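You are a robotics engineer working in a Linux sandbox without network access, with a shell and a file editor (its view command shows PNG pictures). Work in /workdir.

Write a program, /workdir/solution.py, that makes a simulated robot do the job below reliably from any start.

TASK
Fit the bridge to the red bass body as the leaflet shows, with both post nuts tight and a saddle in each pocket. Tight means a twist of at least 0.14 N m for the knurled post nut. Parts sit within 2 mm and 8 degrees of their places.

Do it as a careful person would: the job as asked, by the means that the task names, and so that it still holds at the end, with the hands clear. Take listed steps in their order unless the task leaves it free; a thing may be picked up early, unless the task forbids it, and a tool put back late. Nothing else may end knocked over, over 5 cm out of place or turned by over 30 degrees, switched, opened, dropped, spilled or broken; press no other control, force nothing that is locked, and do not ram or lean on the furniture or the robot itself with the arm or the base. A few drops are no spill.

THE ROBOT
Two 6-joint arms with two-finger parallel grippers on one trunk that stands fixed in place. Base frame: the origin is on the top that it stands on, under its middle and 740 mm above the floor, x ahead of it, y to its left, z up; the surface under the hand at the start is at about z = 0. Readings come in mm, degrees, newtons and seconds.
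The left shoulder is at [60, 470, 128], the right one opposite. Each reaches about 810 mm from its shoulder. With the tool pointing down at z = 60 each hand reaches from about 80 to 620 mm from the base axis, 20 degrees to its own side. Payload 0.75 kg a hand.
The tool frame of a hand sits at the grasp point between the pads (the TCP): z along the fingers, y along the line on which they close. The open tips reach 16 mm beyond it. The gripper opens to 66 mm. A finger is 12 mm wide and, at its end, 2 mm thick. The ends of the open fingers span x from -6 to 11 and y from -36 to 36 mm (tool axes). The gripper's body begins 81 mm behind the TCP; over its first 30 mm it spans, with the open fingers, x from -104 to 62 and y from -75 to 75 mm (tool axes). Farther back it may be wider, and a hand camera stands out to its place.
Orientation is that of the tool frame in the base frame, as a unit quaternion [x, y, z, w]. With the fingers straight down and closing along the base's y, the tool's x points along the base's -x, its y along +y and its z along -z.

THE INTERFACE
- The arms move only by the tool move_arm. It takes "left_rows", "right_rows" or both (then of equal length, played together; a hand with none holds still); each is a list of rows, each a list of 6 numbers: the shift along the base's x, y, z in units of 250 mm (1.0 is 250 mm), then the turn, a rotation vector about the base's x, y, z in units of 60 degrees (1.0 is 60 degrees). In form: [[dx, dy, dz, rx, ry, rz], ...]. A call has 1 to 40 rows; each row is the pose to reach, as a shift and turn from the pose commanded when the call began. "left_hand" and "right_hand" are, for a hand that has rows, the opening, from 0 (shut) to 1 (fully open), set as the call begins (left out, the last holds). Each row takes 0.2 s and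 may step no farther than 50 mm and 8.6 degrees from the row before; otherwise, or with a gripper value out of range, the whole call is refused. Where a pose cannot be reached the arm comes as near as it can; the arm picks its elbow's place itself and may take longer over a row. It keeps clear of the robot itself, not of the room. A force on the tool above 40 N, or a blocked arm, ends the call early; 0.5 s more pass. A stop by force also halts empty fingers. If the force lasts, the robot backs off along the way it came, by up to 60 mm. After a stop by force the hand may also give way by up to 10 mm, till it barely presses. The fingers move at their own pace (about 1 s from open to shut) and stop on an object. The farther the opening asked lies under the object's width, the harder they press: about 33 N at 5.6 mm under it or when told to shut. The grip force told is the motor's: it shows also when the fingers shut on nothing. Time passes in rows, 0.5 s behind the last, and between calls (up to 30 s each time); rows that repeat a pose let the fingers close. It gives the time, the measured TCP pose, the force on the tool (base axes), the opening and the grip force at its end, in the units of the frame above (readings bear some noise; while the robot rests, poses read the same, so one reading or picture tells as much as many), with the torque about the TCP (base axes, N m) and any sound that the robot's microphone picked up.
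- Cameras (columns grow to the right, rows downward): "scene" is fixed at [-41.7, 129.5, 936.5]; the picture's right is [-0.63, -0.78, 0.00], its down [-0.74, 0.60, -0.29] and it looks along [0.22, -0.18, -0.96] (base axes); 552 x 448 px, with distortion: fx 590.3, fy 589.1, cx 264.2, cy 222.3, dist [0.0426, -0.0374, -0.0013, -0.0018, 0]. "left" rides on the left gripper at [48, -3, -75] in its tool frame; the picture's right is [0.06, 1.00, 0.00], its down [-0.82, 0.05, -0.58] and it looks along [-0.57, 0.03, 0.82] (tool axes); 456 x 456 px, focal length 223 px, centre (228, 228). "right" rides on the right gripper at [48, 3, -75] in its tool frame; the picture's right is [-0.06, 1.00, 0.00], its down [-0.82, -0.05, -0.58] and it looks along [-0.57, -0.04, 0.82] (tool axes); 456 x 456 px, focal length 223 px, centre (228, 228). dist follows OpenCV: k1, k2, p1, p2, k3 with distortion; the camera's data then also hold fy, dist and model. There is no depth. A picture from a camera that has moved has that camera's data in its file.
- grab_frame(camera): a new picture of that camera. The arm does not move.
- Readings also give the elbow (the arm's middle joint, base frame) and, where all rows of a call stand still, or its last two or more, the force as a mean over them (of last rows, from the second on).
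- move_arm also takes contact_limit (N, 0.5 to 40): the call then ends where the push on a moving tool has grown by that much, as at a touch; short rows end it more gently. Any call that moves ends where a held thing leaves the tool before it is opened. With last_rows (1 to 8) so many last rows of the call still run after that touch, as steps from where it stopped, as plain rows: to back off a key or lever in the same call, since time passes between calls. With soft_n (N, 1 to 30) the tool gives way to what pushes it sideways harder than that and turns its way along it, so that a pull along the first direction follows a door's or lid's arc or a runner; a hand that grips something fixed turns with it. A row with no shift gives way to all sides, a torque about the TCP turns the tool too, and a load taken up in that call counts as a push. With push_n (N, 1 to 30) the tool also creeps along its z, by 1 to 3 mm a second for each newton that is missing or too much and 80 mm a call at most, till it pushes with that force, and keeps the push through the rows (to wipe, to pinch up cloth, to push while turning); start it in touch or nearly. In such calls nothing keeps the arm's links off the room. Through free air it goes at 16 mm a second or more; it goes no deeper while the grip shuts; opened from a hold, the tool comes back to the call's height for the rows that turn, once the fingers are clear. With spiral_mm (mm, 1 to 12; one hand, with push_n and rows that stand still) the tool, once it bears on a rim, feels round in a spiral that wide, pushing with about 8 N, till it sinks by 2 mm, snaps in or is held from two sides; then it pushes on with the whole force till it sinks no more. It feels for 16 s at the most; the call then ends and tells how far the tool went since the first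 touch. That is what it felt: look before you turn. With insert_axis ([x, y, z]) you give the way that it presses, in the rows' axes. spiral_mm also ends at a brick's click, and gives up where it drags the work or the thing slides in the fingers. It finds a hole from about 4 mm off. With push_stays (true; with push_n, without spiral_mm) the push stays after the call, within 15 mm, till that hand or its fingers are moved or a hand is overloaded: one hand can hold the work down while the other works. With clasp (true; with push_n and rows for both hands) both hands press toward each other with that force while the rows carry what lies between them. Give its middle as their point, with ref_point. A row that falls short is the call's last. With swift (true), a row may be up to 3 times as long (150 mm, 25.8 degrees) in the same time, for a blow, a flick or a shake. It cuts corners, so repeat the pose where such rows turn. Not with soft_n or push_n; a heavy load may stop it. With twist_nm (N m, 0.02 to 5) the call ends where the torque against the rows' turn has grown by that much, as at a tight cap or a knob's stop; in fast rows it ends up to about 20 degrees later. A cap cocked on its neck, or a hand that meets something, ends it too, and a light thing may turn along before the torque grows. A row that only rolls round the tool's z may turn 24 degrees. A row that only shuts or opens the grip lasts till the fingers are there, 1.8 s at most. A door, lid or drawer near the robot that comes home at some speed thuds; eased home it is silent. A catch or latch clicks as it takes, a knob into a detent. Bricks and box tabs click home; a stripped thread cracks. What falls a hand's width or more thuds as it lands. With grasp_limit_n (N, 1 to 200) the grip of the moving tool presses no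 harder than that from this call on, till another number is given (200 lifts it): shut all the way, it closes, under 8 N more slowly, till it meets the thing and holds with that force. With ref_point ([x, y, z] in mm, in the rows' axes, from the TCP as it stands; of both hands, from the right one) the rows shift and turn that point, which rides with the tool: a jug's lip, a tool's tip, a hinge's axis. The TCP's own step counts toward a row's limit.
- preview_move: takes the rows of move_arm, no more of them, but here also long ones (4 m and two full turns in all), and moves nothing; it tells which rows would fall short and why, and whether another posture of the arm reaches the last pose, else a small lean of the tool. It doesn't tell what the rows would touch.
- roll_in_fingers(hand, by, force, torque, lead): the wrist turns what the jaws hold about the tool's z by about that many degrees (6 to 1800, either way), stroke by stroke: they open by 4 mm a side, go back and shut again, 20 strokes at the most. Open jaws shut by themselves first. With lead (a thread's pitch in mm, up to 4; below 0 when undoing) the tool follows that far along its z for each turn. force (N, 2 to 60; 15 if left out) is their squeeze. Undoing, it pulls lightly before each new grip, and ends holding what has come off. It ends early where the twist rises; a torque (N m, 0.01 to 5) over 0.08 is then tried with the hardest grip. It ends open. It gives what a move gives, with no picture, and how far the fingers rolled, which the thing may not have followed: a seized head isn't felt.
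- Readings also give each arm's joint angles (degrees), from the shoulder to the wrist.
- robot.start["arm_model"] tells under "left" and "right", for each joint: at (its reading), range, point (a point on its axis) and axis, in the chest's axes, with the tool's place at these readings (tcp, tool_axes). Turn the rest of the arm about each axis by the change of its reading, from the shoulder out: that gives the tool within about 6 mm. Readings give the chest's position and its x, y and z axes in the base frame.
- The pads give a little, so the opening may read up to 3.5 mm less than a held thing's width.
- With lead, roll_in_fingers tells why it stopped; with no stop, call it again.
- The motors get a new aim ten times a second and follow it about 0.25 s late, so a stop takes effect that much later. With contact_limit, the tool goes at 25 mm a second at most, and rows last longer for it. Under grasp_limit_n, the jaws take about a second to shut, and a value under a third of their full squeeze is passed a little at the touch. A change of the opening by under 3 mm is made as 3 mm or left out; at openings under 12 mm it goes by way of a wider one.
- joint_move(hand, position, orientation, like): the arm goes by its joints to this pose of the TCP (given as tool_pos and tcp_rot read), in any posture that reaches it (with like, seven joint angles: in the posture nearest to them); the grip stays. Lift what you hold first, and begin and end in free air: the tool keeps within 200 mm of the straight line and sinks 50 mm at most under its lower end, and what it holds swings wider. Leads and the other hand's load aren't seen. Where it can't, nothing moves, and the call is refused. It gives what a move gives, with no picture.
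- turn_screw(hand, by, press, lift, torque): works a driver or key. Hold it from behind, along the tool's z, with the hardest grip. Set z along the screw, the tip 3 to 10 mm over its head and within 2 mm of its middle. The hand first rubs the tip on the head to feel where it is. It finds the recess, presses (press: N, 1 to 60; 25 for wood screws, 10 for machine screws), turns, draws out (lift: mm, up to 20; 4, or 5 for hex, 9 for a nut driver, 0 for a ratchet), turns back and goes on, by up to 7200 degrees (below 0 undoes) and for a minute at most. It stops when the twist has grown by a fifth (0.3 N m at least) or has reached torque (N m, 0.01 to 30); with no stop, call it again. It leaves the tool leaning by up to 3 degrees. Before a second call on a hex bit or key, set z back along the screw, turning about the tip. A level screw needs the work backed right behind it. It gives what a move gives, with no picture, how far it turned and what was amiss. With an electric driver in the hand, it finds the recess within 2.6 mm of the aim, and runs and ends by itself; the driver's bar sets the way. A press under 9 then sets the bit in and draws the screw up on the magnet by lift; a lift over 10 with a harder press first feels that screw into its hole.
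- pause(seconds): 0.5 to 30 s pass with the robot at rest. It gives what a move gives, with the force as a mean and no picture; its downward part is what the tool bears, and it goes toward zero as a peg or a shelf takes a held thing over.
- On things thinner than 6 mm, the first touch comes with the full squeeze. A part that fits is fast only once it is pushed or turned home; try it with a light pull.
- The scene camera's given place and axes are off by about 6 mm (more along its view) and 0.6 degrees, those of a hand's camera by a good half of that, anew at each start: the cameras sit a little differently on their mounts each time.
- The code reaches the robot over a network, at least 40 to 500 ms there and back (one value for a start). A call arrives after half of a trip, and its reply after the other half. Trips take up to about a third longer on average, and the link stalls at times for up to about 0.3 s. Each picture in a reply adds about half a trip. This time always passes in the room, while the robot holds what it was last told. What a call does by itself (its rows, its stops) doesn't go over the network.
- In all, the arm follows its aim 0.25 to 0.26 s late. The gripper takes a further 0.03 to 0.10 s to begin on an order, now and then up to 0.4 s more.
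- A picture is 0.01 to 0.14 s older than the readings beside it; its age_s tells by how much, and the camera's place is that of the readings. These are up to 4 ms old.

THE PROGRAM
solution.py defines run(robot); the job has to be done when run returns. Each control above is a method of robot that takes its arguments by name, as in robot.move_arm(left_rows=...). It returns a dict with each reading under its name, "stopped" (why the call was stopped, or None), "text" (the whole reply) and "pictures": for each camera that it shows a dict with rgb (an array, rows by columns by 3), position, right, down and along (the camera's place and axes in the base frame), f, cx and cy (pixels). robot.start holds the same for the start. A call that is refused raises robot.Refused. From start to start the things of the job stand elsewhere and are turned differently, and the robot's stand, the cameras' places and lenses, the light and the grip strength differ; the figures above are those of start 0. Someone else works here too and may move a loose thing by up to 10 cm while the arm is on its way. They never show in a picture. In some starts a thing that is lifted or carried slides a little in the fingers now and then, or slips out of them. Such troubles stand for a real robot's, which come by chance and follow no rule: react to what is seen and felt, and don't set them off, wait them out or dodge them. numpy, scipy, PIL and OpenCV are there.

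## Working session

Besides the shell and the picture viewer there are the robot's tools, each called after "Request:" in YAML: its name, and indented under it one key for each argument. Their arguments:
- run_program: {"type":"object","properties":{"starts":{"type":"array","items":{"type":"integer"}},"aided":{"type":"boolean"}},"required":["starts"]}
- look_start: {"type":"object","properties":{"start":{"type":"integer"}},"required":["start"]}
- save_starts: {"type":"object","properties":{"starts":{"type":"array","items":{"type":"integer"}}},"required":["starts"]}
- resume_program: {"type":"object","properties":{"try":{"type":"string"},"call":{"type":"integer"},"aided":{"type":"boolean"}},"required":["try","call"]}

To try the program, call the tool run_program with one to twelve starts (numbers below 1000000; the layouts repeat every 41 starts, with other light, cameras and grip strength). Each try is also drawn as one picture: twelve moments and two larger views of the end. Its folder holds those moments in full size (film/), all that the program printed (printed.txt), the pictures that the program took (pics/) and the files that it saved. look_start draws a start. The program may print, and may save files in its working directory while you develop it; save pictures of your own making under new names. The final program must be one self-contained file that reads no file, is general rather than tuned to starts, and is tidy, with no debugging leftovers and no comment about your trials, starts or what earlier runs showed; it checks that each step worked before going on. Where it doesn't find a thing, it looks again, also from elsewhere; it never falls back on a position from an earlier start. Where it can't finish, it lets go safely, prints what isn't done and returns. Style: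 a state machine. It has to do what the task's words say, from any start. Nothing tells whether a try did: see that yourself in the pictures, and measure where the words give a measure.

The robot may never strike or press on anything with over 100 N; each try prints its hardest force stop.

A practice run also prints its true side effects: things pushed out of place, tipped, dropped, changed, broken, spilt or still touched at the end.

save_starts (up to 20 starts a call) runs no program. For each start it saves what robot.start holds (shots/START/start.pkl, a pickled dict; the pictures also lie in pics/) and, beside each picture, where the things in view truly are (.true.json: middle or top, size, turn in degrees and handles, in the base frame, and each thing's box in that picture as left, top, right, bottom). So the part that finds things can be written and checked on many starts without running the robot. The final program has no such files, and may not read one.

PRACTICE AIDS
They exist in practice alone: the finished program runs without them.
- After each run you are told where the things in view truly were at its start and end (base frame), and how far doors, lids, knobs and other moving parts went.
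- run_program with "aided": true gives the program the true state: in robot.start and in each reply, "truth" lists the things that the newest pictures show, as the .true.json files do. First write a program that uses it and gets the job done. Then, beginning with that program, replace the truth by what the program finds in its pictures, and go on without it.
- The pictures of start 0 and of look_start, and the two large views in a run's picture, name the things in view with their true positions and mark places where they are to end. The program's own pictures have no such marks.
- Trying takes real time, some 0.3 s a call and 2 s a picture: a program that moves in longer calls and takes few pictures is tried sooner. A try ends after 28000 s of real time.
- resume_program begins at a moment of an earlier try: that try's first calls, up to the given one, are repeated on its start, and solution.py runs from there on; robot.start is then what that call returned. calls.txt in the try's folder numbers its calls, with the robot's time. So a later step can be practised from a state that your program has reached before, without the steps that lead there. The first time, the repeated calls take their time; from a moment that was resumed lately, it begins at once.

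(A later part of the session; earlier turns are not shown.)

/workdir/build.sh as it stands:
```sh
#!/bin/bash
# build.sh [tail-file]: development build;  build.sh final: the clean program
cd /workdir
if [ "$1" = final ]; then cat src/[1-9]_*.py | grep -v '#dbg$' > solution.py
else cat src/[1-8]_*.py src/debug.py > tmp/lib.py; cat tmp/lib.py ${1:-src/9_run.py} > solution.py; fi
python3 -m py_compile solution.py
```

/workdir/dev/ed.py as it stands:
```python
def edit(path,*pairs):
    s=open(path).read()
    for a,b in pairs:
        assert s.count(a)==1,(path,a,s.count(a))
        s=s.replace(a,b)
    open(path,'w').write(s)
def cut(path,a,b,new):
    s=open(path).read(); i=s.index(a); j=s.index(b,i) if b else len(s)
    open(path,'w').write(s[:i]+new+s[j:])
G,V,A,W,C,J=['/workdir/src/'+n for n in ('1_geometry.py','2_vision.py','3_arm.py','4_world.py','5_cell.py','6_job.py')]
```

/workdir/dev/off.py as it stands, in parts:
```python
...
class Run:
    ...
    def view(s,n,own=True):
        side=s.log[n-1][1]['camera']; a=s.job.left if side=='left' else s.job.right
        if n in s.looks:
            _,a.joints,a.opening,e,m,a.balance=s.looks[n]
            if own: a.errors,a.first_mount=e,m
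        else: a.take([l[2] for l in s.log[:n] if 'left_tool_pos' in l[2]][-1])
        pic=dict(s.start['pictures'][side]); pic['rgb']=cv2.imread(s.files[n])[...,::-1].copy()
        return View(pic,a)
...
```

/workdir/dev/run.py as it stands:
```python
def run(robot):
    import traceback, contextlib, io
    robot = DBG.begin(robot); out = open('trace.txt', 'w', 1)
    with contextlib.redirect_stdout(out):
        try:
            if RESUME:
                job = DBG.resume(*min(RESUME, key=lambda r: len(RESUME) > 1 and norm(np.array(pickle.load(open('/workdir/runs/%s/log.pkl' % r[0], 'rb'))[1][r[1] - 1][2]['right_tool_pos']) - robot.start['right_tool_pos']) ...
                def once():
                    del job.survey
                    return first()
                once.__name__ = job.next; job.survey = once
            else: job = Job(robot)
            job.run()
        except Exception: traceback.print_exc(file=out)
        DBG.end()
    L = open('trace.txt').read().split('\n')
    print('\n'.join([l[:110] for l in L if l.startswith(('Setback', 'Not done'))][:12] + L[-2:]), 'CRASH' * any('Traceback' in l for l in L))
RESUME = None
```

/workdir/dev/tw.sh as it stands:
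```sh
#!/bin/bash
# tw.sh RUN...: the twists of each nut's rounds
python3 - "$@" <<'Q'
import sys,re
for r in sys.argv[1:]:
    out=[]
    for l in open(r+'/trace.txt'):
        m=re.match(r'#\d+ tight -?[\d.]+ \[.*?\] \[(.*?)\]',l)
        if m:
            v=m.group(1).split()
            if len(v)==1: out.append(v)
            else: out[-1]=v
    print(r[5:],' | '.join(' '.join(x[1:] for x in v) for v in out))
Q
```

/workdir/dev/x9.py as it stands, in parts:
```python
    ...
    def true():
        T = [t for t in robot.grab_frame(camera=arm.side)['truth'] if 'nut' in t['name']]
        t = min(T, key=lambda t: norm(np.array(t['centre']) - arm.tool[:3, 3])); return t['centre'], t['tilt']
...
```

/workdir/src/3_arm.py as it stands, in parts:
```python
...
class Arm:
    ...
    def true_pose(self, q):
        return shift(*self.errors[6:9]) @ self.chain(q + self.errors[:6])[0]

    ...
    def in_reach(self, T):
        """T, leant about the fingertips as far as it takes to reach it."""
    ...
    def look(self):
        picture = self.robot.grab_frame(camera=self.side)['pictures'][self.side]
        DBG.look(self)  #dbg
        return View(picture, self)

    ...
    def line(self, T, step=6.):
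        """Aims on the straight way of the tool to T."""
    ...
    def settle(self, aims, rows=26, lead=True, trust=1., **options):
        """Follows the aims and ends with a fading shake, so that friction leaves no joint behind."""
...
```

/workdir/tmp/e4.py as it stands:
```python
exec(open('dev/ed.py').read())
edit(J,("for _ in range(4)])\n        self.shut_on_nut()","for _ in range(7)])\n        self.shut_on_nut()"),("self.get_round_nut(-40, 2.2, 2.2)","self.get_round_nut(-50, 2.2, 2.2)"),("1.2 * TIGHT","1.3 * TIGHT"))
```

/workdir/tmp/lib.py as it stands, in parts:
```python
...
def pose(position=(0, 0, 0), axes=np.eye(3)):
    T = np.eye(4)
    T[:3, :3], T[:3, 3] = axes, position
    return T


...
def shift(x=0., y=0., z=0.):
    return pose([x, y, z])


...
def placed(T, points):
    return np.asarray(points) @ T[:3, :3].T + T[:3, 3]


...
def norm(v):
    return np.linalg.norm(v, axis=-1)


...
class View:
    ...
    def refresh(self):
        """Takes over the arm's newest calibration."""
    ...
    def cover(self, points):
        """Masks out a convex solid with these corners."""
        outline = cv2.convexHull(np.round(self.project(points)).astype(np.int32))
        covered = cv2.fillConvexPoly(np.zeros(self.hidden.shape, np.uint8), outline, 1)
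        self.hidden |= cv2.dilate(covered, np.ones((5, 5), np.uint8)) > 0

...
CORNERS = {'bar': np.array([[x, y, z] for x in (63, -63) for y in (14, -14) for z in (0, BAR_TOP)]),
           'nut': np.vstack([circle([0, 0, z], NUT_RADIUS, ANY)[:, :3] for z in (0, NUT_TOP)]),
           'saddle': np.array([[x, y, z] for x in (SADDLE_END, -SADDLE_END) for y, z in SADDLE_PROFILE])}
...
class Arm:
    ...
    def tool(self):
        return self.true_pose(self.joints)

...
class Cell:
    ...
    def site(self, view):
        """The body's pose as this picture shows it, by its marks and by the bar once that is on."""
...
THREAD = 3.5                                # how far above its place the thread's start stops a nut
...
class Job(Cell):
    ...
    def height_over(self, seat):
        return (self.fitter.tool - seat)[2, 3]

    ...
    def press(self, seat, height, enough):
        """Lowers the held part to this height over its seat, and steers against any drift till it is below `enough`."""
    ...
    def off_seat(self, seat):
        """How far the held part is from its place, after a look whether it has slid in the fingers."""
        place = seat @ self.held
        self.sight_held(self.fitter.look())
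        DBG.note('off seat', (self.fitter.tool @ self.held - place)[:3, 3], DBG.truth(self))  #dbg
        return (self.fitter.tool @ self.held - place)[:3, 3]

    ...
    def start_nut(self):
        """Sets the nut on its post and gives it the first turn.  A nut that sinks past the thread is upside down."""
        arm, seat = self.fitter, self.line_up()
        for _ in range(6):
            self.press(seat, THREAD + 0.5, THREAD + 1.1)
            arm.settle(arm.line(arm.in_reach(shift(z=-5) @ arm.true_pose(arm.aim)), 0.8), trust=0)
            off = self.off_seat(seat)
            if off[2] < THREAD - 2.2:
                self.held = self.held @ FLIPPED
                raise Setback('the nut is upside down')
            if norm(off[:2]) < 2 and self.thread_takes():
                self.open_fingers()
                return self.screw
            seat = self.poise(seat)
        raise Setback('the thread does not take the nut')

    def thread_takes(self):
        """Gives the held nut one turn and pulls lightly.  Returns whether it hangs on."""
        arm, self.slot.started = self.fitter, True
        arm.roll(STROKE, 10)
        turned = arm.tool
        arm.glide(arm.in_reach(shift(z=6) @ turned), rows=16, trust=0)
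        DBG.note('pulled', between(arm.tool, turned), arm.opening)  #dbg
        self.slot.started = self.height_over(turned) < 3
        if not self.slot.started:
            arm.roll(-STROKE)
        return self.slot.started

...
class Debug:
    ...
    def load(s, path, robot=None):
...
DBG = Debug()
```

```bash
cd /workdir && cat dev/off.py; cat > /tmp/s2.py <<'P'
import re,glob,os
exec(open('dev/off.py').read())
DBG.quiet=True
out=[]
for f in sorted(glob.glob('runs/04[58]_*/trace.txt')+glob.glob('runs/055_*/trace.txt')):
    run=f.split('/')[1]; st=None; R=None
    for l in open(f):
        m=re.match(r'#(\d+) == (\w+)',l)
        if m: st=m.group(2); n0=int(m.group(1))
        if st!='start_nut': continue
        m=re.match(r"#(\d+) in hand .* at \[(.*?)\]",l)
        if m: at=np.array(m.group(2).split(),float)
        m=re.match(r"#(\d+) off seat \[(.*?)\] \('TRUE', \[.*, ([\d.]+)\], .*, ([\d.]+)\)",l)
        if m:
            R=R or Run(run); j=DBG.load('runs/%s/ck/%03d_start_nut.pkl'%(run,n0)); v=R.view(int(m.group(1)))
            j.held[:3,3]=at; X=v.tool@j.held; v.cover(placed(X,CORNERS['nut']))
            notes=[]; DBG.note=lambda *a:notes.append(a)
            try: site=j.site(v); h=(X-site@j.slot.pose)[:3,3]
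            except Setback: h=np.full(3,np.nan)
            out.append((run,int(m.group(1)),float(m.group(2).split()[2]),*h.round(1),float(m.group(3)),float(m.group(4)),notes[-1][1],notes[-1][2]))
for o in out:
    if not (3<o[2]<6 and 3.8<o[5]<6.3 and o[-1]>0.7): print(*o)
print(len(out),np.nanpercentile([o[5]-(o[6]-62) for o in out],[0,5,50,95,100]),np.percentile([o[-2] for o in out],[0,10,50]))
P
python3 /tmp/s2.py
```

```text
# offline access to a run:  r=Run('010_start0'); v=r.view(call)
exec(open('/workdir/tmp/lib.py').read())
import json,glob
sys.path.insert(0,'/workdir/dev'); from mont import mont
class Run:
    def __init__(s,d,st=None):
        s.d=d='/workdir/runs/'+d; L=pickle.load(open(d+'/log.pkl','rb'))
        if isinstance(L,list): s.start=pickle.load(open('/workdir/shots/%d/start.pkl'%(int(d.split('start')[1])),'rb')); s.log=L; s.looks={}
        else: s.start,s.log,s.looks=L
        if 'arm_model' not in s.start or not {'right','left'}<=set(s.start.get('pictures',{})): s.start=pickle.load(open('/workdir/shots/%d/start.pkl'%(int(d.split('start')[1])%41),'rb'))
        s.job=Job(s); g=[i+1 for i,l in enumerate(s.log) if l[0]=='grab_frame']
        f=sorted(glob.glob(d+'/pics/*.png'),key=lambda p:int(os.path.basename(p).split('_')[0]))
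        s.files=dict(zip(g,f[len(f)-len(g):])); s.grabs=g
    def view(s,n,own=True):
        side=s.log[n-1][1]['camera']; a=s.job.left if side=='left' else s.job.right
        if n in s.looks:
            _,a.joints,a.opening,e,m,a.balance=s.looks[n]
            if own: a.errors,a.first_mount=e,m
        else: a.take([l[2] for l in s.log[:n] if 'left_tool_pos' in l[2]][-1])
        pic=dict(s.start['pictures'][side]); pic['rgb']=cv2.imread(s.files[n])[...,::-1].copy()
        return View(pic,a)
def bundle(items,model,g0,gsig,rounds=(3,2,1.5,1.5,1.5)):
    """items: dict(view,X,sig,key); model(g,item,eye)->edges with a fixed count"""
    g=np.array(g0,float); keys=sorted({it['key'] for it in items},key=str); x=np.zeros((len(keys),6)); G=len(g)
    sig=np.array([[it['sig'] for it in items if it['key']==k][0] for k in keys],float)
    for reach in rounds:
        R=[];J=[];W0=[]
        for it in items:
            k=keys.index(it['key']); X=it['Xf']=moved(it['X'],x[k]); v=it['view']; eye=it.setdefault('eye',placed(inverse(X),v.pose[:3,3])); E=model(g,it,eye)
            f,n,st,sh=find_edges(v,X,E,reach); P=placed(X,E[:,:3]); r=((f-v.project(P))*n).sum(1); j=np.zeros((len(r),G+6*len(keys)))
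            j[:,G+6*k:G+6*k+6]=pixel_slopes(v,X,P,n)
            for i in range(G): j[:,i]=((v.project(placed(X,model(g+1e-3*np.eye(G)[i],it,eye)[:,:3]))-v.project(P))*n).sum(1)/1e-3
            R.append(r);J.append(j);W0.append(np.clip((st-2)/6,0,1)); it['fit']=Fit(X,np.eye(6),0,0); DBG.fit(v,it['fit'],P,(st>3)&(np.abs(r)<.6),sh); it['r']=r; it['st']=st
        r,J,w0=np.concatenate(R),np.vstack(J),np.concatenate(W0); z=np.r_[g,x.ravel()]; z0=np.r_[g0,0*x.ravel()]; W=np.diag(1/np.r_[gsig,sig.ravel()]**2); d=0*z
        for k in range(4):
            rr=r-J@d; w=4*w0/(1+(rr/max(.45,reach*.45/(1+k)))**2)**2; H=J.T@(J*w[:,None])+W; d=d+np.linalg.solve(H,J.T@(w*rr)-W@(z+d-z0))
        g=(z+d)[:G]; x=(z+d)[G:].reshape(-1,6)
    print('g',g,'\nsd',np.sqrt(np.diag(np.linalg.inv(H)))[:G],'rms',np.sqrt((w*rr**2).sum()/w.sum()).round(3))
    return g,dict(zip(keys,x))
def picture(view,fits,half=None):
    DBG.show(view,fits,'',half); return DBG.image
045_start1 93 3.97 -0.9 -0.7 3.8 67.0 0.0 57 0.92
045_start11 202 3.77 -0.8 -0.3 3.8 67.0 0.0 121 0.98
045_start12 99 3.55 -0.5 -0.1 3.6 67.0 0.0 74 0.92
045_start12 296 3.76 -0.5 -0.6 3.8 67.0 0.0 145 0.99
045_start16 104 2.86 -1.5 -0.8 2.8 68.0 0.0 53 0.87
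045_start16 226 3.34 -1.0 -1.4 3.5 67.0 0.0 118 0.89
045_start18 95 2.46 -1.5 -0.4 3.1 67.0 0.0 64 0.89
045_start18 232 2.66 -1.0 -0.5 2.8 67.0 0.0 121 0.92
045_start24 98 3.73 -1.2 -0.2 3.3 67.0 0.0 60 0.91
045_start24 358 -0.77 -1.7 -1.3 -0.3 67.0 0.0 107 0.93
045_start3 84 2.48 -1.1 -0.0 2.8 67.0 0.0 57 0.83
045_start3 201 2.79 -0.8 -0.2 2.9 67.0 0.0 107 0.86
045_start50 77 7.11 0.2 0.3 5.5 68.0 0.0 99 0.77
045_start6 83 2.39 -1.5 -1.0 2.7 67.0 0.0 50 0.75
045_start6 212 2.99 -0.9 -1.3 3.0 67.0 0.0 101 0.89
048_start22 75 3.52 -1.4 -0.4 3.4 67.0 0.0 59 0.87
048_start22 171 3.52 -1.0 -0.7 3.6 67.0 0.0 122 0.93
048_start25 85 4.04 -0.8 -0.5 3.6 67.0 0.0 57 0.89
048_start26 70 2.38 0.1 0.2 3.0 69.0 1.0 59 0.87
048_start26 79 1.3 -1.8 -0.9 1.8 67.0 0.0 58 0.85
048_start26 249 2.49 -1.5 -1.0 2.7 67.0 0.0 110 0.81
048_start29 117 3.97 -0.5 -0.1 3.8 68.0 0.0 68 0.89
048_start29 241 3.53 -0.4 -0.1 3.6 68.0 0.0 98 0.98
048_start30 294 2.74 -0.9 -1.0 2.7 67.0 0.0 127 0.89
048_start31 125 4.01 -0.4 -0.7 3.8 68.0 0.0 75 0.88
048_start32 100 3.88 -0.8 -0.8 3.7 67.0 0.0 62 0.87
048_start33 120 3.89 -0.3 -0.2 3.5 68.0 0.0 79 0.91
048_start35 80 4.13 -1.0 -0.7 3.8 67.0 0.0 52 0.9
055_start37 348 3.7 -0.8 -1.6 3.5 67.0 0.0 121 0.95
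055_start38 80 3.9 -1.3 -0.6 3.5 67.0 0.0 55 0.9
055_start39 92 3.06 -0.4 0.4 3.6 68.0 0.0 49 0.82
055_start39 204 3.39 -0.5 -0.1 3.3 67.0 0.0 90 0.9
055_start46 93 4.58 -1.0 -0.7 3.6 67.0 0.0 50 0.89
055_start51 86 2.68 -0.9 -0.4 3.2 67.0 0.0 66 0.82
055_start51 183 3.24 -0.8 -0.8 3.3 67.0 0.0 114 0.8
055_start65 193 1.0 -1.2 -0.9 2.9 67.0 0.0 97 0.87
055_start65 277 -1.74 -0.2 -0.0 -1.5 62.0 180.0 99 0.87
77 [-5.3  -3.04 -1.2  -0.2   0.  ] [48. 53. 97.]
```

```bash
cd /workdir && python3 - <<'P'
exec(open('dev/ed.py').read())
edit(J,("""            self.press(seat, THREAD + 0.5, THREAD + 1.1)
            arm.settle(arm.line(arm.in_reach(shift(z=-5) @ arm.true_pose(arm.aim)), 0.8), trust=0)
            off = self.off_seat(seat)
            if off[2] < THREAD - 2.2:
""","""            self.press(seat, THREAD + 0.5, THREAD + 1.8)
            aim = arm.true_pose(arm.aim)
            arm.settle(arm.line(arm.in_reach(shift(z=self.height_over(aim) - 5.5) @ aim), 0.8), trust=0)
            off = self.off_seat(seat)
            if off[2] < THREAD - 2 and self.height_on_post(arm.look()) < THREAD - 1.5:
"""),("""    def thread_takes(self):
""","""    def height_on_post(self, view):
        \"\"\"How far above its place the held nut is, by where the camera's line to it meets the post.\"\"\"
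        X = view.tool @ self.held
        view.cover(placed(X, CORNERS['nut']))
        off, ray = (X - self.site(view) @ self.slot.pose)[:3, 3], placed(X, [0, 0, 7]) - view.pose[:3, 3]
        return off[2] - ray[2] * (ray[:2] @ off[:2]) / (ray[:2] @ ray[:2])

    def thread_takes(self):
"""))
P
./build.sh dev/run.py; python3 - <<'P'
s=open('/tmp/s2.py').read()
s=s.replace("try: site=j.site(v); h=(X-site@j.slot.pose)[:3,3]","try: v.refresh(); h=np.array([0,0,j.height_on_post(v)])").replace("3<o[2]<6 and 3.8<o[5]<6.3 and o[-1]>0.7","o[2]>2.4 and 3.8<o[5]<7")
open('/tmp/s3.py','w').write(s)
P
python3 /tmp/s3.py; sed -n '/    def line(/,/return aims/p' src/3_arm.py | head -3
```

```text
045_start24 358 -0.77 0.0 0.0 4.0 67.0 0.0 107 0.93
045_start6 83 2.39 0.0 0.0 6.0 67.0 0.0 50 0.75
048_start26 70 2.38 0.0 0.0 2.7 69.0 1.0 59 0.87
048_start26 79 1.3 0.0 0.0 5.2 67.0 0.0 58 0.85
048_start26 243 3.8 0.0 0.0 -1.9 69.0 2.0 110 0.76
048_start30 102 3.84 0.0 0.0 2.1 69.0 0.0 62 0.86
055_start65 193 1.0 0.0 0.0 5.6 67.0 0.0 97 0.87
055_start65 277 -1.74 0.0 0.0 -1.1 62.0 180.0 99 0.87
77 [-8.9 -1.8  0.5  1.4  1.5] [48. 53. 97.]
    def line(self, T, step=6.):
        """Aims on the straight way of the tool to T."""
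        start, q, aims = self.true_pose(self.aim), self.aim, []
```

Request:
run_program:
  starts: [82,86,91,95,96,99,100,103,110,116,106,108]
  aided: true

```text
start 82: the program ran to its end; ended at 1337 s after 430 calls; force stops 0; side effects: none; picture: runs/056_start82/film.png
truly, at the start (base frame, mm): bridge bar middle [339.0, 71.0, 5.0], turned -96.0 degrees; brass saddle middle [142.0, 81.0, 8.0], turned -114.0 degrees; brass saddle middle [181.0, 101.0, 8.0], turned 51.0 degrees; brass saddle middle [113.0, 44.0, 8.0], turned -169.0 degrees; brass saddle middle [344.0, 23.0, 8.0], turned -37.0 degrees; knurled post nut middle [368.0, 154.0, 5.0], turned -127.0 degrees; knurled post nut middle [253.0, 157.0, 5.0], turned 169.0 degrees; red bass body middle [283.0, -224.0, 32.0], turned -90.0 degrees; bridge leaflet middle [542.0, -80.0, 133.0], turned -90.0 degrees; pole piece middle [201.0, 209.0, 19.0], turned 90.0 degrees; pole piece middle [201.0, 243.0, 19.0], turned 90.0 degrees; wound coil middle [268.0, 260.0, 6.0], turned -88.0 degrees; wound coil middle [328.0, 260.0, 6.0], turned -93.0 degrees; pole piece middle [201.0, 277.0, 19.0], turned 90.0 degrees; pole piece middle [165.0, 209.0, 19.0], turned 90.0 degrees; pole piece middle [165.0, 243.0, 19.0], turned 90.0 degrees
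truly, at the end (base frame, mm): bridge bar middle [281.0, -90.0, 52.0], turned -90.0 degrees; brass saddle middle [252.0, -88.0, 60.0], turned -89.0 degrees; brass saddle middle [290.0, -91.0, 60.0], turned 90.0 degrees; brass saddle middle [309.0, -93.0, 60.0], turned -89.0 degrees; brass saddle middle [271.0, -89.0, 60.0], turned -89.0 degrees; knurled post nut middle [231.0, -91.0, 62.0], turned 84.0 degrees; knurled post nut middle [331.0, -90.0, 62.0], turned -2.0 degrees; pickup leaflet middle [542.0, 450.0, 133.0], turned -90.0 degrees; pole piece middle [201.0, 311.0, 19.0], turned 90.0 degrees; wound coil middle [328.0, 260.0, 6.0], turned -93.0 degrees; wound coil middle [268.0, 260.0, 6.0], turned -88.0 degrees; pole piece middle [201.0, 277.0, 19.0], turned 90.0 degrees; pole piece middle [165.0, 311.0, 19.0], turned 90.0 degrees; pole piece middle [201.0, 243.0, 19.0], turned 90.0 degrees; pole piece middle [165.0, 277.0, 19.0], turned 90.0 degrees; red bass body middle [281.0, -225.0, 32.0], turned -90.0 degrees
Setback: the saddle is not as it was
calls 430 real s 1233 cpu 41

start 86: the program ran to its end; ended at 1845 s after 556 calls; force stops 0; side effects: none; picture: runs/056_start86/film.png
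truly, at the start (base frame, mm): bridge bar middle [360.0, 64.0, 5.0], turned -91.0 degrees; brass saddle middle [386.0, 16.0, 8.0], turned 92.0 degrees; brass saddle middle [303.0, 107.0, 8.0], turned 45.0 degrees; brass saddle middle [121.0, 156.0, 8.0], turned 85.0 degrees; brass saddle middle [373.0, 160.0, 8.0], turned -76.0 degrees; knurled post nut middle [252.0, 131.0, 5.0], turned -58.0 degrees; knurled post nut middle [359.0, 114.0, 5.0], turned 101.0 degrees; red bass body middle [283.0, -224.0, 32.0], turned -90.0 degrees; wound coil middle [328.0, 260.0, 6.0], turned -93.0 degrees; pole piece middle [201.0, 209.0, 19.0], turned 90.0 degrees; wound coil middle [268.0, 260.0, 6.0], turned -88.0 degrees; pole piece middle [201.0, 243.0, 19.0], turned 90.0 degrees; pole piece middle [165.0, 209.0, 19.0], turned 90.0 degrees; pole piece middle [201.0, 277.0, 19.0], turned 90.0 degrees; pole piece middle [165.0, 243.0, 19.0], turned 90.0 degrees; pole piece middle [201.0, 311.0, 19.0], turned 90.0 degrees
truly, at the end (base frame, mm): bridge bar middle [278.0, -91.0, 52.0], turned -89.0 degrees; brass saddle middle [249.0, -88.0, 60.0], turned 91.0 degrees; brass saddle middle [306.0, -94.0, 60.0], turned 91.0 degrees; brass saddle middle [287.0, -92.0, 60.0], turned 91.0 degrees; brass saddle middle [268.0, -90.0, 60.0], turned -88.0 degrees; knurled post nut middle [328.0, -90.0, 62.0], turned 157.0 degrees; knurled post nut middle [228.0, -92.0, 62.0], turned -31.0 degrees; pole piece middle [201.0, 311.0, 19.0], turned 90.0 degrees; pickup leaflet middle [542.0, 450.0, 133.0], turned -90.0 degrees; wound coil middle [328.0, 260.0, 6.0], turned -93.0 degrees; pole piece middle [201.0, 277.0, 19.0], turned 90.0 degrees; wound coil middle [268.0, 260.0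, 6.0], turned -88.0 degrees; pole piece middle [165.0, 311.0, 19.0], turned 90.0 degrees; pole piece middle [201.0, 243.0, 19.0], turned 90.0 degrees; pole piece middle [165.0, 277.0, 19.0], turned 90.0 degrees; red bass body middle [279.0, -226.0, 32.0], turned -89.0 degrees
Setback: the left arm: stopped in row 9 (left hand): the held thing left the tool; the commanded pose is now t
Setback: the nut has slid in the fingers
calls 556 real s 1743 cpu 61

start 91: the program ran to its end; ended at 1382 s after 496 calls; force stops 0; side effects: none; picture: runs/056_start91/film.png
truly, at the start (base frame, mm): bridge bar middle [73.0, 153.0, 5.0], turned -46.0 degrees; brass saddle middle [408.0, 171.0, 8.0], turned 7.0 degrees; brass saddle middle [305.0, 135.0, 8.0], turned 37.0 degrees; brass saddle middle [435.0, 227.0, 8.0], turned -67.0 degrees; brass saddle middle [369.0, 150.0, 8.0], turned 44.0 degrees; knurled post nut middle [154.0, 35.0, 5.0], turned 147.0 degrees; knurled post nut middle [205.0, 206.0, 5.0], turned 78.0 degrees; red bass body middle [383.0, -124.0, 32.0], turned -90.0 degrees; pole piece middle [301.0, 343.0, 19.0], turned 90.0 degrees; pole piece middle [301.0, 309.0, 19.0], turned 90.0 degrees; pole piece middle [265.0, 343.0, 19.0], turned 90.0 degrees; pole piece middle [265.0, 309.0, 19.0], turned 90.0 degrees; pole piece middle [301.0, 377.0, 19.0], turned 90.0 degrees; pole piece middle [265.0, 377.0, 19.0], turned 90.0 degrees; pole piece middle [301.0, 411.0, 19.0], turned 90.0 degrees; pole piece middle [265.0, 411.0, 19.0], turned 90.0 degrees
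truly, at the end (base frame, mm): bridge bar middle [381.0, 11.0, 52.0], turned -90.0 degrees; brass saddle middle [391.0, 10.0, 60.0], turned 90.0 degrees; brass saddle middle [353.0, 14.0, 60.0], turned 90.0 degrees; brass saddle middle [410.0, 9.0, 60.0], turned 90.0 degrees; brass saddle middle [372.0, 12.0, 60.0], turned 91.0 degrees; knurled post nut middle [331.0, 11.0, 62.0], turned -13.0 degrees; knurled post nut middle [431.0, 11.0, 62.0], turned 162.0 degrees; pole piece middle [301.0, 411.0, 19.0], turned 90.0 degrees; pole piece middle [301.0, 377.0, 19.0], turned 90.0 degrees; pole piece middle [265.0, 411.0, 19.0], turned 90.0 degrees; pole piece middle [301.0, 343.0, 19.0], turned 90.0 degrees; pole piece middle [265.0, 377.0, 19.0], turned 90.0 degrees; pole piece middle [265.0, 343.0, 19.0], turned 90.0 degrees; pole piece middle [301.0, 309.0, 19.0], turned 90.0 degrees; wound coil middle [368.0, 360.0, 6.0], turned -88.0 degrees; pole piece middle [265.0, 309.0, 19.0], turned 90.0 degrees
calls 496 real s 1377 cpu 24

start 95: the program ran to its end; ended at 1633 s after 584 calls; force stops 0; side effects: none; picture: runs/056_start95/film.png
truly, at the start (base frame, mm): bridge bar middle [350.0, -99.0, 5.0], turned -86.0 degrees; brass saddle middle [452.0, -44.0, 8.0], turned -140.0 degrees; red bass body middle [333.0, -374.0, 32.0], turned -90.0 degrees; alnico bar middle [308.0, 485.0, 18.0], turned -90.0 degrees; brass base plate middle [233.0, 485.0, 26.0], turned -90.0 degrees; pickup leaflet middle [592.0, 300.0, 133.0], turned -90.0 degrees; bridge leaflet middle [600.0, -269.0, 133.0], turned -90.0 degrees
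truly, at the end (base frame, mm): bridge bar middle [328.0, -240.0, 52.0], turned -89.0 degrees; brass saddle middle [337.0, -241.0, 60.0], turned 91.0 degrees; brass saddle middle [318.0, -239.0, 60.0], turned 91.0 degrees; brass saddle middle [356.0, -242.0, 60.0], turned -89.0 degrees; brass saddle middle [299.0, -237.0, 60.0], turned -89.0 degrees; knurled post nut middle [277.0, -241.0, 62.0], turned 101.0 degrees; knurled post nut middle [377.0, -239.0, 62.0], turned 33.0 degrees; red bass body middle [329.0, -375.0, 32.0], turned -89.0 degrees; alnico bar middle [308.0, 485.0, 18.0], turned -90.0 degrees; brass base plate middle [233.0, 485.0, 26.0], turned -90.0 degrees; pickup leaflet middle [592.0, 300.0, 133.0], turned -90.0 degrees; bridge leaflet middle [600.0, -269.0, 133.0], turned -90.0 degrees; wound coil middle [318.0, 110.0, 6.0], turned -88.0 degrees; wound coil middle [378.0, 110.0, 6.0], turned -93.0 degrees
Setback: the nut is not as it was
calls 584 real s 1689 cpu 37

start 96: the program ran to its end; ended at 1811 s after 546 calls; force stops 0; side effects: none; picture: runs/056_start96/film.png
truly, at the start (base frame, mm): bridge bar middle [579.0, 189.0, 5.0], turned 97.0 degrees; brass saddle middle [227.0, 128.0, 8.0], turned 168.0 degrees; brass saddle middle [109.0, 129.0, 8.0], turned 157.0 degrees; brass saddle middle [277.0, 97.0, 8.0], turned 40.0 degrees; brass saddle middle [347.0, 38.0, 8.0], turned -164.0 degrees; knurled post nut middle [457.0, 70.0, 5.0], turned 172.0 degrees; knurled post nut middle [384.0, 43.0, 5.0], turned -13.0 degrees; pole piece middle [301.0, 209.0, 19.0], turned 90.0 degrees; pole piece middle [265.0, 209.0, 19.0], turned 90.0 degrees; pole piece middle [301.0, 243.0, 19.0], turned 90.0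 degrees; pole piece middle [265.0, 243.0, 19.0], turned 90.0 degrees; red bass body middle [383.0, -224.0, 32.0], turned -90.0 degrees; pole piece middle [301.0, 277.0, 19.0], turned 90.0 degrees; pole piece middle [265.0, 277.0, 19.0], turned 90.0 degrees; wound coil middle [368.0, 260.0, 6.0], turned -88.0 degrees; pole piece middle [301.0, 311.0, 19.0], turned 90.0 degrees
truly, at the end (base frame, mm): bridge bar middle [379.0, -91.0, 52.0], turned 91.0 degrees; brass saddle middle [388.0, -91.0, 60.0], turned 90.0 degrees; brass saddle middle [407.0, -93.0, 60.0], turned 91.0 degrees; brass saddle middle [370.0, -90.0, 60.0], turned 91.0 degrees; brass saddle middle [350.0, -88.0, 60.0], turned -90.0 degrees; knurled post nut middle [429.0, -90.0, 62.0], turned 2.0 degrees; knurled post nut middle [329.0, -92.0, 62.0], turned -159.0 degrees; pole piece middle [301.0, 311.0, 19.0], turned 90.0 degrees; pole piece middle [265.0, 311.0, 19.0], turned 90.0 degrees; pole piece middle [301.0, 277.0, 19.0], turned 90.0 degrees; pole piece middle [265.0, 277.0, 19.0], turned 90.0 degrees; pole piece middle [301.0, 243.0, 19.0], turned 90.0 degrees; pole piece middle [265.0, 243.0, 19.0], turned 90.0 degrees; wound coil middle [368.0, 260.0, 6.0], turned -88.0 degrees; pole piece middle [301.0, 209.0, 19.0], turned 90.0 degrees; wound coil middle [428.0, 260.0, 6.0], turned -93.0 degrees
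Setback: the left arm: stopped in row 8 (left hand): the held thing left the tool; the commanded pose is now t
Setback: the saddle is not as it was
calls 546 real s 1553 cpu 70

start 99: the program ran to its end; ended at 1350 s after 450 calls; force stops 0; side effects: none; picture: runs/056_start99/film.png
truly, at the start (base frame, mm): bridge bar middle [547.0, -22.0, 5.0], turned 78.0 degrees; brass saddle middle [150.0, -237.0, 8.0], turned 88.0 degrees; brass saddle middle [102.0, -130.0, 8.0], turned -69.0 degrees; brass saddle middle [353.0, -131.0, 8.0], turned -121.0 degrees; brass saddle middle [213.0, -56.0, 8.0], turned -116.0 degrees; knurled post nut middle [105.0, -269.0, 5.0], turned 173.0 degrees; knurled post nut middle [423.0, -128.0, 5.0], turned -46.0 degrees; pole piece middle [251.0, 9.0, 19.0], turned 90.0 degrees; pole piece middle [251.0, 43.0, 19.0], turned 90.0 degrees; pole piece middle [215.0, 9.0, 19.0], turned 90.0 degrees; pole piece middle [251.0, 77.0, 19.0], turned 90.0 degrees; pole piece middle [215.0, 43.0, 19.0], turned 90.0 degrees; wound coil middle [318.0, 60.0, 6.0], turned -88.0 degrees; pole piece middle [215.0, 77.0, 19.0], turned 90.0 degrees; pole piece middle [251.0, 111.0, 19.0], turned 90.0 degrees; wound coil middle [378.0, 60.0, 6.0], turned -93.0 degrees
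truly, at the end (base frame, mm): bridge bar middle [329.0, -290.0, 52.0], turned 91.0 degrees; brass saddle middle [301.0, -287.0, 60.0], turned 90.0 degrees; brass saddle middle [358.0, -292.0, 60.0], turned -89.0 degrees; brass saddle middle [339.0, -290.0, 60.0], turned -90.0 degrees; brass saddle middle [320.0, -288.0, 60.0], turned -90.0 degrees; knurled post nut middle [379.0, -289.0, 62.0], turned -60.0 degrees; knurled post nut middle [279.0, -291.0, 62.0], turned -117.0 degrees; red bass body middle [330.0, -424.0, 32.0], turned -89.0 degrees; bridge leaflet middle [592.0, -280.0, 133.0], turned -90.0 degrees; pickup leaflet middle [594.0, 245.0, 133.0], turned -89.0 degrees; pole piece middle [251.0, 111.0, 19.0], turned 90.0 degrees; pole piece middle [251.0, 77.0, 19.0], turned 90.0 degrees; pole piece middle [215.0, 77.0, 19.0], turned 90.0 degrees; wound coil middle [318.0, 60.0, 6.0], turned -88.0 degrees; wound coil middle [378.0, 60.0, 6.0], turned -93.0 degrees
calls 450 real s 1258 cpu 52

start 100: the program ran to its end; ended at 1561 s after 513 calls; force stops 0; side effects: none; picture: runs/056_start100/film.png
truly, at the start (base frame, mm): bridge bar middle [288.0, -94.0, 5.0], turned -62.0 degrees; brass saddle middle [55.0, -186.0, 8.0], turned -27.0 degrees; brass saddle middle [232.0, -178.0, 8.0], turned 63.0 degrees; brass saddle middle [436.0, -166.0, 8.0], turned -17.0 degrees; brass saddle middle [496.0, -26.0, 8.0], turned -101.0 degrees; knurled post nut middle [457.0, 46.0, 5.0], turned -86.0 degrees; knurled post nut middle [421.0, 18.0, 5.0], turned -86.0 degrees; wound coil middle [378.0, 60.0, 6.0], turned -93.0 degrees; wound coil middle [318.0, 60.0, 6.0], turned -88.0 degrees; pole piece middle [251.0,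 43.0, 19.0], turned 90.0 degrees; pole piece middle [251.0, 9.0, 19.0], turned 90.0 degrees; pole piece middle [251.0, 77.0, 19.0], turned 90.0 degrees; pole piece middle [251.0, 111.0, 19.0], turned 90.0 degrees; pole piece middle [215.0, 43.0, 19.0], turned 90.0 degrees; pole piece middle [215.0, 9.0, 19.0], turned 90.0 degrees; pole piece middle [215.0, 77.0, 19.0], turned 90.0 degrees
truly, at the end (base frame, mm): bridge bar middle [328.0, -290.0, 52.0], turned -89.0 degrees; brass saddle middle [299.0, -288.0, 60.0], turned -89.0 degrees; brass saddle middle [357.0, -293.0, 60.0], turned 91.0 degrees; brass saddle middle [338.0, -291.0, 60.0], turned 91.0 degrees; brass saddle middle [319.0, -289.0, 60.0], turned 90.0 degrees; knurled post nut middle [278.0, -291.0, 62.0], turned 128.0 degrees; knurled post nut middle [378.0, -290.0, 62.0], turned 103.0 degrees; red bass body middle [330.0, -425.0, 32.0], turned -89.0 degrees; bridge leaflet middle [600.0, -271.0, 133.0], turned -91.0 degrees; pickup leaflet middle [592.0, 250.0, 133.0], turned -90.0 degrees; pole piece middle [251.0, 111.0, 19.0], turned 90.0 degrees; pole piece middle [215.0, 111.0, 19.0], turned 90.0 degrees; pole piece middle [251.0, 77.0, 19.0], turned 90.0 degrees; pole piece middle [215.0, 77.0, 19.0], turned 90.0 degrees; wound coil middle [318.0, 60.0, 6.0], turned -88.0 degrees; wound coil middle [378.0, 60.0, 6.0], turned -93.0 degrees
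Setback: the nut is not as it was
calls 513 real s 1524 cpu 44

start 103: the program ran to its end; ended at 1279 s after 437 calls; force stops 0; side effects: none; picture: runs/056_start103/film.png
truly, at the start (base frame, mm): bridge bar middle [448.0, -112.0, 5.0], turned -95.0 degrees; brass saddle middle [231.0, -12.0, 8.0], turned 132.0 degrees; brass saddle middle [269.0, -116.0, 8.0], turned -121.0 degrees; brass saddle middle [370.0, -44.0, 8.0], turned 20.0 degrees; brass saddle middle [286.0, -74.0, 8.0], turned 125.0 degrees; knurled post nut middle [528.0, 10.0, 5.0], turned 85.0 degrees; knurled post nut middle [351.0, -87.0, 5.0], turned -105.0 degrees; pole piece middle [301.0, 59.0, 19.0], turned 90.0 degrees; pole piece middle [265.0, 59.0, 19.0], turned 90.0 degrees; pole piece middle [301.0, 93.0, 19.0], turned 90.0 degrees; pole piece middle [265.0, 93.0, 19.0], turned 90.0 degrees; pole piece middle [301.0, 127.0, 19.0], turned 90.0 degrees; pole piece middle [265.0, 127.0, 19.0], turned 90.0 degrees; wound coil middle [368.0, 110.0, 6.0], turned -88.0 degrees; pole piece middle [301.0, 161.0, 19.0], turned 90.0 degrees; pole piece middle [265.0, 161.0, 19.0], turned 90.0 degrees
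truly, at the end (base frame, mm): bridge bar middle [379.0, -240.0, 52.0], turned -89.0 degrees; brass saddle middle [389.0, -241.0, 60.0], turned 91.0 degrees; brass saddle middle [370.0, -239.0, 60.0], turned -90.0 degrees; brass saddle middle [408.0, -243.0, 60.0], turned 91.0 degrees; brass saddle middle [351.0, -238.0, 60.0], turned 91.0 degrees; knurled post nut middle [329.0, -241.0, 62.0], turned -135.0 degrees; knurled post nut middle [429.0, -240.0, 62.0], turned 70.0 degrees; red bass body middle [381.0, -375.0, 32.0], turned -89.0 degrees; pole piece middle [301.0, 161.0, 19.0], turned 90.0 degrees; pole piece middle [265.0, 161.0, 19.0], turned 90.0 degrees; pole piece middle [301.0, 127.0, 19.0], turned 90.0 degrees; pole piece middle [265.0, 127.0, 19.0], turned 90.0 degrees; pickup leaflet middle [642.0, 300.0, 133.0], turned -90.0 degrees; bridge leaflet middle [650.0, -269.0, 133.0], turned -91.0 degrees; wound coil middle [368.0, 110.0, 6.0], turned -88.0 degrees; pole piece middle [301.0, 93.0, 19.0], turned 90.0 degrees
calls 437 real s 1234 cpu 27

start 110: the program ran to its end; ended at 1569 s after 566 calls; force stops 0; side effects: none; picture: runs/056_start110/film.png
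truly, at the start (base frame, mm): bridge bar middle [343.0, 199.0, 5.0], turned -83.0 degrees; brass saddle middle [229.0, 206.0, 8.0], turned -106.0 degrees; brass saddle middle [435.0, 198.0, 8.0], turned 16.0 degrees; brass saddle middle [457.0, 277.0, 8.0], turned 93.0 degrees; brass saddle middle [272.0, 127.0, 8.0], turned 40.0 degrees; knurled post nut middle [57.0, 94.0, 5.0], turned -72.0 degrees; knurled post nut middle [486.0, 228.0, 5.0], turned 31.0 degrees; wound coil middle [368.0, 360.0, 6.0], turned -88.0 degrees; wound coil middle [428.0, 360.0, 6.0], turned -93.0 degrees; pole piece middle [301.0, 309.0, 19.0], turned 90.0 degrees; pole piece middle [301.0, 343.0, 19.0], turned 90.0 degrees; pole piece middle [301.0, 377.0, 19.0], turned 90.0 degrees; red bass body middle [383.0, -124.0, 32.0], turned -90.0 degrees; pole piece middle [301.0, 411.0, 19.0], turned 90.0 degrees; pole piece middle [265.0, 309.0, 19.0], turned 90.0 degrees; pole piece middle [265.0, 343.0, 19.0], turned 90.0 degrees
truly, at the end (base frame, mm): bridge bar middle [379.0, 11.0, 52.0], turned -89.0 degrees; brass saddle middle [389.0, 10.0, 60.0], turned -90.0 degrees; brass saddle middle [408.0, 8.0, 60.0], turned 91.0 degrees; brass saddle middle [370.0, 12.0, 60.0], turned 91.0 degrees; brass saddle middle [351.0, 14.0, 60.0], turned 91.0 degrees; knurled post nut middle [329.0, 11.0, 62.0], turned -37.0 degrees; knurled post nut middle [429.0, 12.0, 62.0], turned 168.0 degrees; pole piece middle [301.0, 411.0, 19.0], turned 90.0 degrees; pole piece middle [301.0, 377.0, 19.0], turned 90.0 degrees; pole piece middle [301.0, 343.0, 19.0], turned 90.0 degrees; pole piece middle [265.0, 377.0, 19.0], turned 90.0 degrees; pole piece middle [265.0, 343.0, 19.0], turned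 90.0 degrees; pole piece middle [301.0, 309.0, 19.0], turned 90.0 degrees; wound coil middle [368.0, 360.0, 6.0], turned -88.0 degrees; pole piece middle [265.0, 309.0, 19.0], turned 90.0 degrees; wound coil middle [428.0, 360.0, 6.0], turned -93.0 degrees
Setback: the right arm: stopped in row 9 (right hand): the held thing left the tool; the commanded pose is now
calls 566 real s 1678 cpu 25

start 116: the program ran to its end; ended at 1375 s after 422 calls; force stops 0; side effects: none; picture: runs/056_start116/film.png
truly, at the start (base frame, mm): bridge bar middle [403.0, -39.0, 5.0], turned -108.0 degrees; brass saddle middle [519.0, -48.0, 8.0], turned 20.0 degrees; brass saddle middle [185.0, -235.0, 8.0], turned -2.0 degrees; brass saddle middle [113.0, -63.0, 8.0], turned -165.0 degrees; brass saddle middle [345.0, 38.0, 8.0], turned 112.0 degrees; knurled post nut middle [589.0, 45.0, 5.0], turned 147.0 degrees; knurled post nut middle [80.0, -155.0, 5.0], turned -139.0 degrees; alnico bar middle [358.0, 485.0, 18.0], turned -90.0 degrees; red bass body middle [383.0, -374.0, 32.0], turned -90.0 degrees; pickup leaflet middle [642.0, 300.0, 133.0], turned -90.0 degrees; bridge leaflet middle [642.0, -230.0, 133.0], turned -90.0 degrees
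truly, at the end (base frame, mm): bridge bar middle [378.0, -241.0, 52.0], turned -89.0 degrees; brass saddle middle [349.0, -238.0, 60.0], turned -89.0 degrees; brass saddle middle [406.0, -244.0, 60.0], turned -89.0 degrees; brass saddle middle [388.0, -242.0, 60.0], turned -89.0 degrees; brass saddle middle [368.0, -240.0, 60.0], turned 91.0 degrees; knurled post nut middle [327.0, -242.0, 62.0], turned -82.0 degrees; knurled post nut middle [427.0, -240.0, 62.0], turned 49.0 degrees; red bass body middle [380.0, -375.0, 32.0], turned -89.0 degrees; pole piece middle [301.0, 161.0, 19.0], turned 90.0 degrees; pole piece middle [265.0, 161.0, 19.0], turned 90.0 degrees; pole piece middle [301.0, 127.0, 19.0], turned 90.0 degrees; pole piece middle [265.0, 127.0, 19.0], turned 90.0 degrees; pickup leaflet middle [642.0, 300.0, 133.0], turned -90.0 degrees; bridge leaflet middle [642.0, -230.0, 133.0], turned -90.0 degrees; wound coil middle [368.0, 110.0, 6.0], turned -88.0 degrees; pole piece middle [301.0, 93.0, 19.0], turned 90.0 degrees
Setback: the saddle is not as it was
calls 422 real s 1218 cpu 47

start 106: the program ran to its end; ended at 1391 s after 427 calls; force stops 0; side effects: none; picture: runs/056_start106/film.png
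truly, at the start (base frame, mm): bridge bar middle [354.0, -111.0, 5.0], turned -83.0 degrees; brass saddle middle [462.0, -21.0, 8.0], turned -124.0 degrees; brass saddle middle [514.0, -2.0, 8.0], turned -8.0 degrees; brass saddle middle [184.0, -44.0, 8.0], turned 82.0 degrees; brass saddle middle [167.0, -112.0, 8.0], turned 117.0 degrees; knurled post nut middle [397.0, -39.0, 5.0], turned 143.0 degrees; knurled post nut middle [453.0, 32.0, 5.0], turned 100.0 degrees; pole piece middle [301.0, 59.0, 19.0], turned 90.0 degrees; pole piece middle [301.0, 93.0, 19.0], turned 90.0 degrees; pole piece middle [301.0, 127.0, 19.0], turned 90.0 degrees; pole piece middle [265.0, 59.0, 19.0], turned 90.0 degrees; pole piece middle [265.0, 93.0, 19.0], turned 90.0 degrees; wound coil middle [368.0, 110.0, 6.0], turned -88.0 degrees; pole piece middle [265.0, 127.0, 19.0], turned 90.0 degrees; pole piece middle [301.0, 161.0, 19.0], turned 90.0 degrees; red bass body middle [383.0, -374.0, 32.0], turned -90.0 degrees
truly, at the end (base frame, mm): bridge bar middle [381.0, -240.0, 52.0], turned -90.0 degrees; brass saddle middle [371.0, -239.0, 60.0], turned 90.0 degrees; brass saddle middle [352.0, -238.0, 60.0], turned -90.0 degrees; brass saddle middle [409.0, -243.0, 60.0], turned 90.0 degrees; brass saddle middle [391.0, -241.0, 60.0], turned 91.0 degrees; knurled post nut middle [431.0, -240.0, 62.0], turned -39.0 degrees; knurled post nut middle [331.0, -240.0, 62.0], turned -53.0 degrees; red bass body middle [381.0, -374.0, 32.0], turned -90.0 degrees; pole piece middle [301.0, 161.0, 19.0], turned 90.0 degrees; pole piece middle [265.0, 161.0, 19.0], turned 90.0 degrees; pole piece middle [301.0, 127.0, 19.0], turned 90.0 degrees; pole piece middle [265.0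, 127.0, 19.0], turned 90.0 degrees; pickup leaflet middle [642.0, 300.0, 133.0], turned -90.0 degrees; wound coil middle [368.0, 110.0, 6.0], turned -88.0 degrees; pole piece middle [301.0, 93.0, 19.0], turned 90.0 degrees; pole piece middle [265.0, 93.0, 19.0], turned 90.0 degrees
calls 427 real s 1268 cpu 36

start 108: the program ran to its end; ended at 1167 s after 371 calls; force stops 0; side effects: none; picture: runs/056_start108/film.png
truly, at the start (base frame, mm): bridge bar middle [391.0, -111.0, 5.0], turned -85.0 degrees; brass saddle middle [361.0, -177.0, 8.0], turned 82.0 degrees; brass saddle middle [359.0, -20.0, 8.0], turned 94.0 degrees; brass saddle middle [140.0, -186.0, 8.0], turned -179.0 degrees; brass saddle middle [238.0, -161.0, 8.0], turned 110.0 degrees; knurled post nut middle [416.0, -25.0, 5.0], turned 146.0 degrees; knurled post nut middle [518.0, -92.0, 5.0], turned -7.0 degrees; pole piece middle [301.0, 9.0, 19.0], turned 90.0 degrees; pole piece middle [265.0, 9.0, 19.0], turned 90.0 degrees; pole piece middle [301.0, 43.0, 19.0], turned 90.0 degrees; pole piece middle [265.0, 43.0, 19.0], turned 90.0 degrees; pole piece middle [301.0, 77.0, 19.0], turned 90.0 degrees; pole piece middle [265.0, 77.0, 19.0], turned 90.0 degrees; pole piece middle [301.0, 111.0, 19.0], turned 90.0 degrees; pole piece middle [265.0, 111.0, 19.0], turned 90.0 degrees; wound coil middle [368.0, 60.0, 6.0], turned -88.0 degrees
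truly, at the end (base frame, mm): bridge bar middle [379.0, -290.0, 52.0], turned -89.0 degrees; brass saddle middle [350.0, -288.0, 60.0], turned 90.0 degrees; brass saddle middle [369.0, -290.0, 60.0], turned 91.0 degrees; brass saddle middle [388.0, -291.0, 60.0], turned 91.0 degrees; brass saddle middle [407.0, -293.0, 60.0], turned 90.0 degrees; knurled post nut middle [429.0, -290.0, 62.0], turned -54.0 degrees; knurled post nut middle [329.0, -291.0, 62.0], turned -64.0 degrees; brass base plate middle [283.0, 435.0, 26.0], turned -90.0 degrees; red bass body middle [380.0, -425.0, 32.0], turned -89.0 degrees; alnico bar middle [358.0, 435.0, 18.0], turned -90.0 degrees; pole piece middle [301.0, 111.0, 19.0], turned 90.0 degrees; bridge leaflet middle [642.0, -280.0, 133.0], turned -90.0 degrees; pole piece middle [265.0, 111.0, 19.0], turned 90.0 degrees; pickup leaflet middle [642.0, 250.0, 133.0], turned -90.0 degrees; pole piece middle [301.0, 77.0, 19.0], turned 90.0 degrees; pole piece middle [265.0, 77.0, 19.0], turned 90.0 degrees
Setback: the nut is not as it was
calls 371 real s 1070 cpu 33
```

```bash
cd /workdir; dev/tw.sh runs/056_*; grep -c "tight route" runs/056_*/trace.txt | grep -v ":0"
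```

```text
056_start100 .17 .14 .19 | .11 .24
056_start103 .16 .14 .21 | .21
056_start106 .18 .18 | .2
056_start108 .23 | .33
056_start110 .17 .17 | .15 .15 .16 .18 .16
056_start116 .29 | .32
056_start82 .24 | .2
056_start86 .24 | .22
056_start91 .17 .19 .2 | .17 .15 .19
056_start95 .15 .14 .16 .19 .12 .15 | .21
056_start96 .2 | .26
056_start99 .14 .22 | .25
```

```bash
cd /workdir && cat > dev/moved.py <<'P'
# things other than the parts that moved during a run, and the first call at which that showed
import pickle,sys,glob,json,numpy as np,re
for r in sys.argv[1:]:
    s,log,_=pickle.load(open(r+'/log.pkl','rb')); n=int(r.split('start')[1])%41
    first={}
    for f in glob.glob('shots/%d/**/*.true.json'%n,recursive=True):
        J=json.load(open(f)); J=J if isinstance(J,list) else J.get('things',J.get('truth'))
        for t in J: first.setdefault(t['name'],[]).append(t.get('centre'))
    out={}; last={}
    for k,(name,a,o) in enumerate([(0,0,s)]+log):
        for t in o.get('truth') or []:
            if t['name'] in('brass saddle','knurled post nut','bridge bar','red bass body'): continue
            if 'leaflet' in t['name'] or 'plate' in t['name']: first.setdefault(t['name'],[t['centre']])
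            if 'leaflet' not in t['name']: continue
            d=np.linalg.norm(np.array(first[t['name']])-t['centre'],axis=1).min()
            if d>1.5 and abs(d-last.get(t['name'],(0,0))[1])>1: out.setdefault(t['name'],[]).append((last.get(t['name'],(0,))[0],k,round(d)))
            last[t['name']]=(k,d)
    if out: print(r,out)
P
python3 dev/moved.py runs/04[58]_* runs/05[56]_*
```

```text
runs/056_start99 {'pickup leaflet': [(82, 83, 5)]}
```

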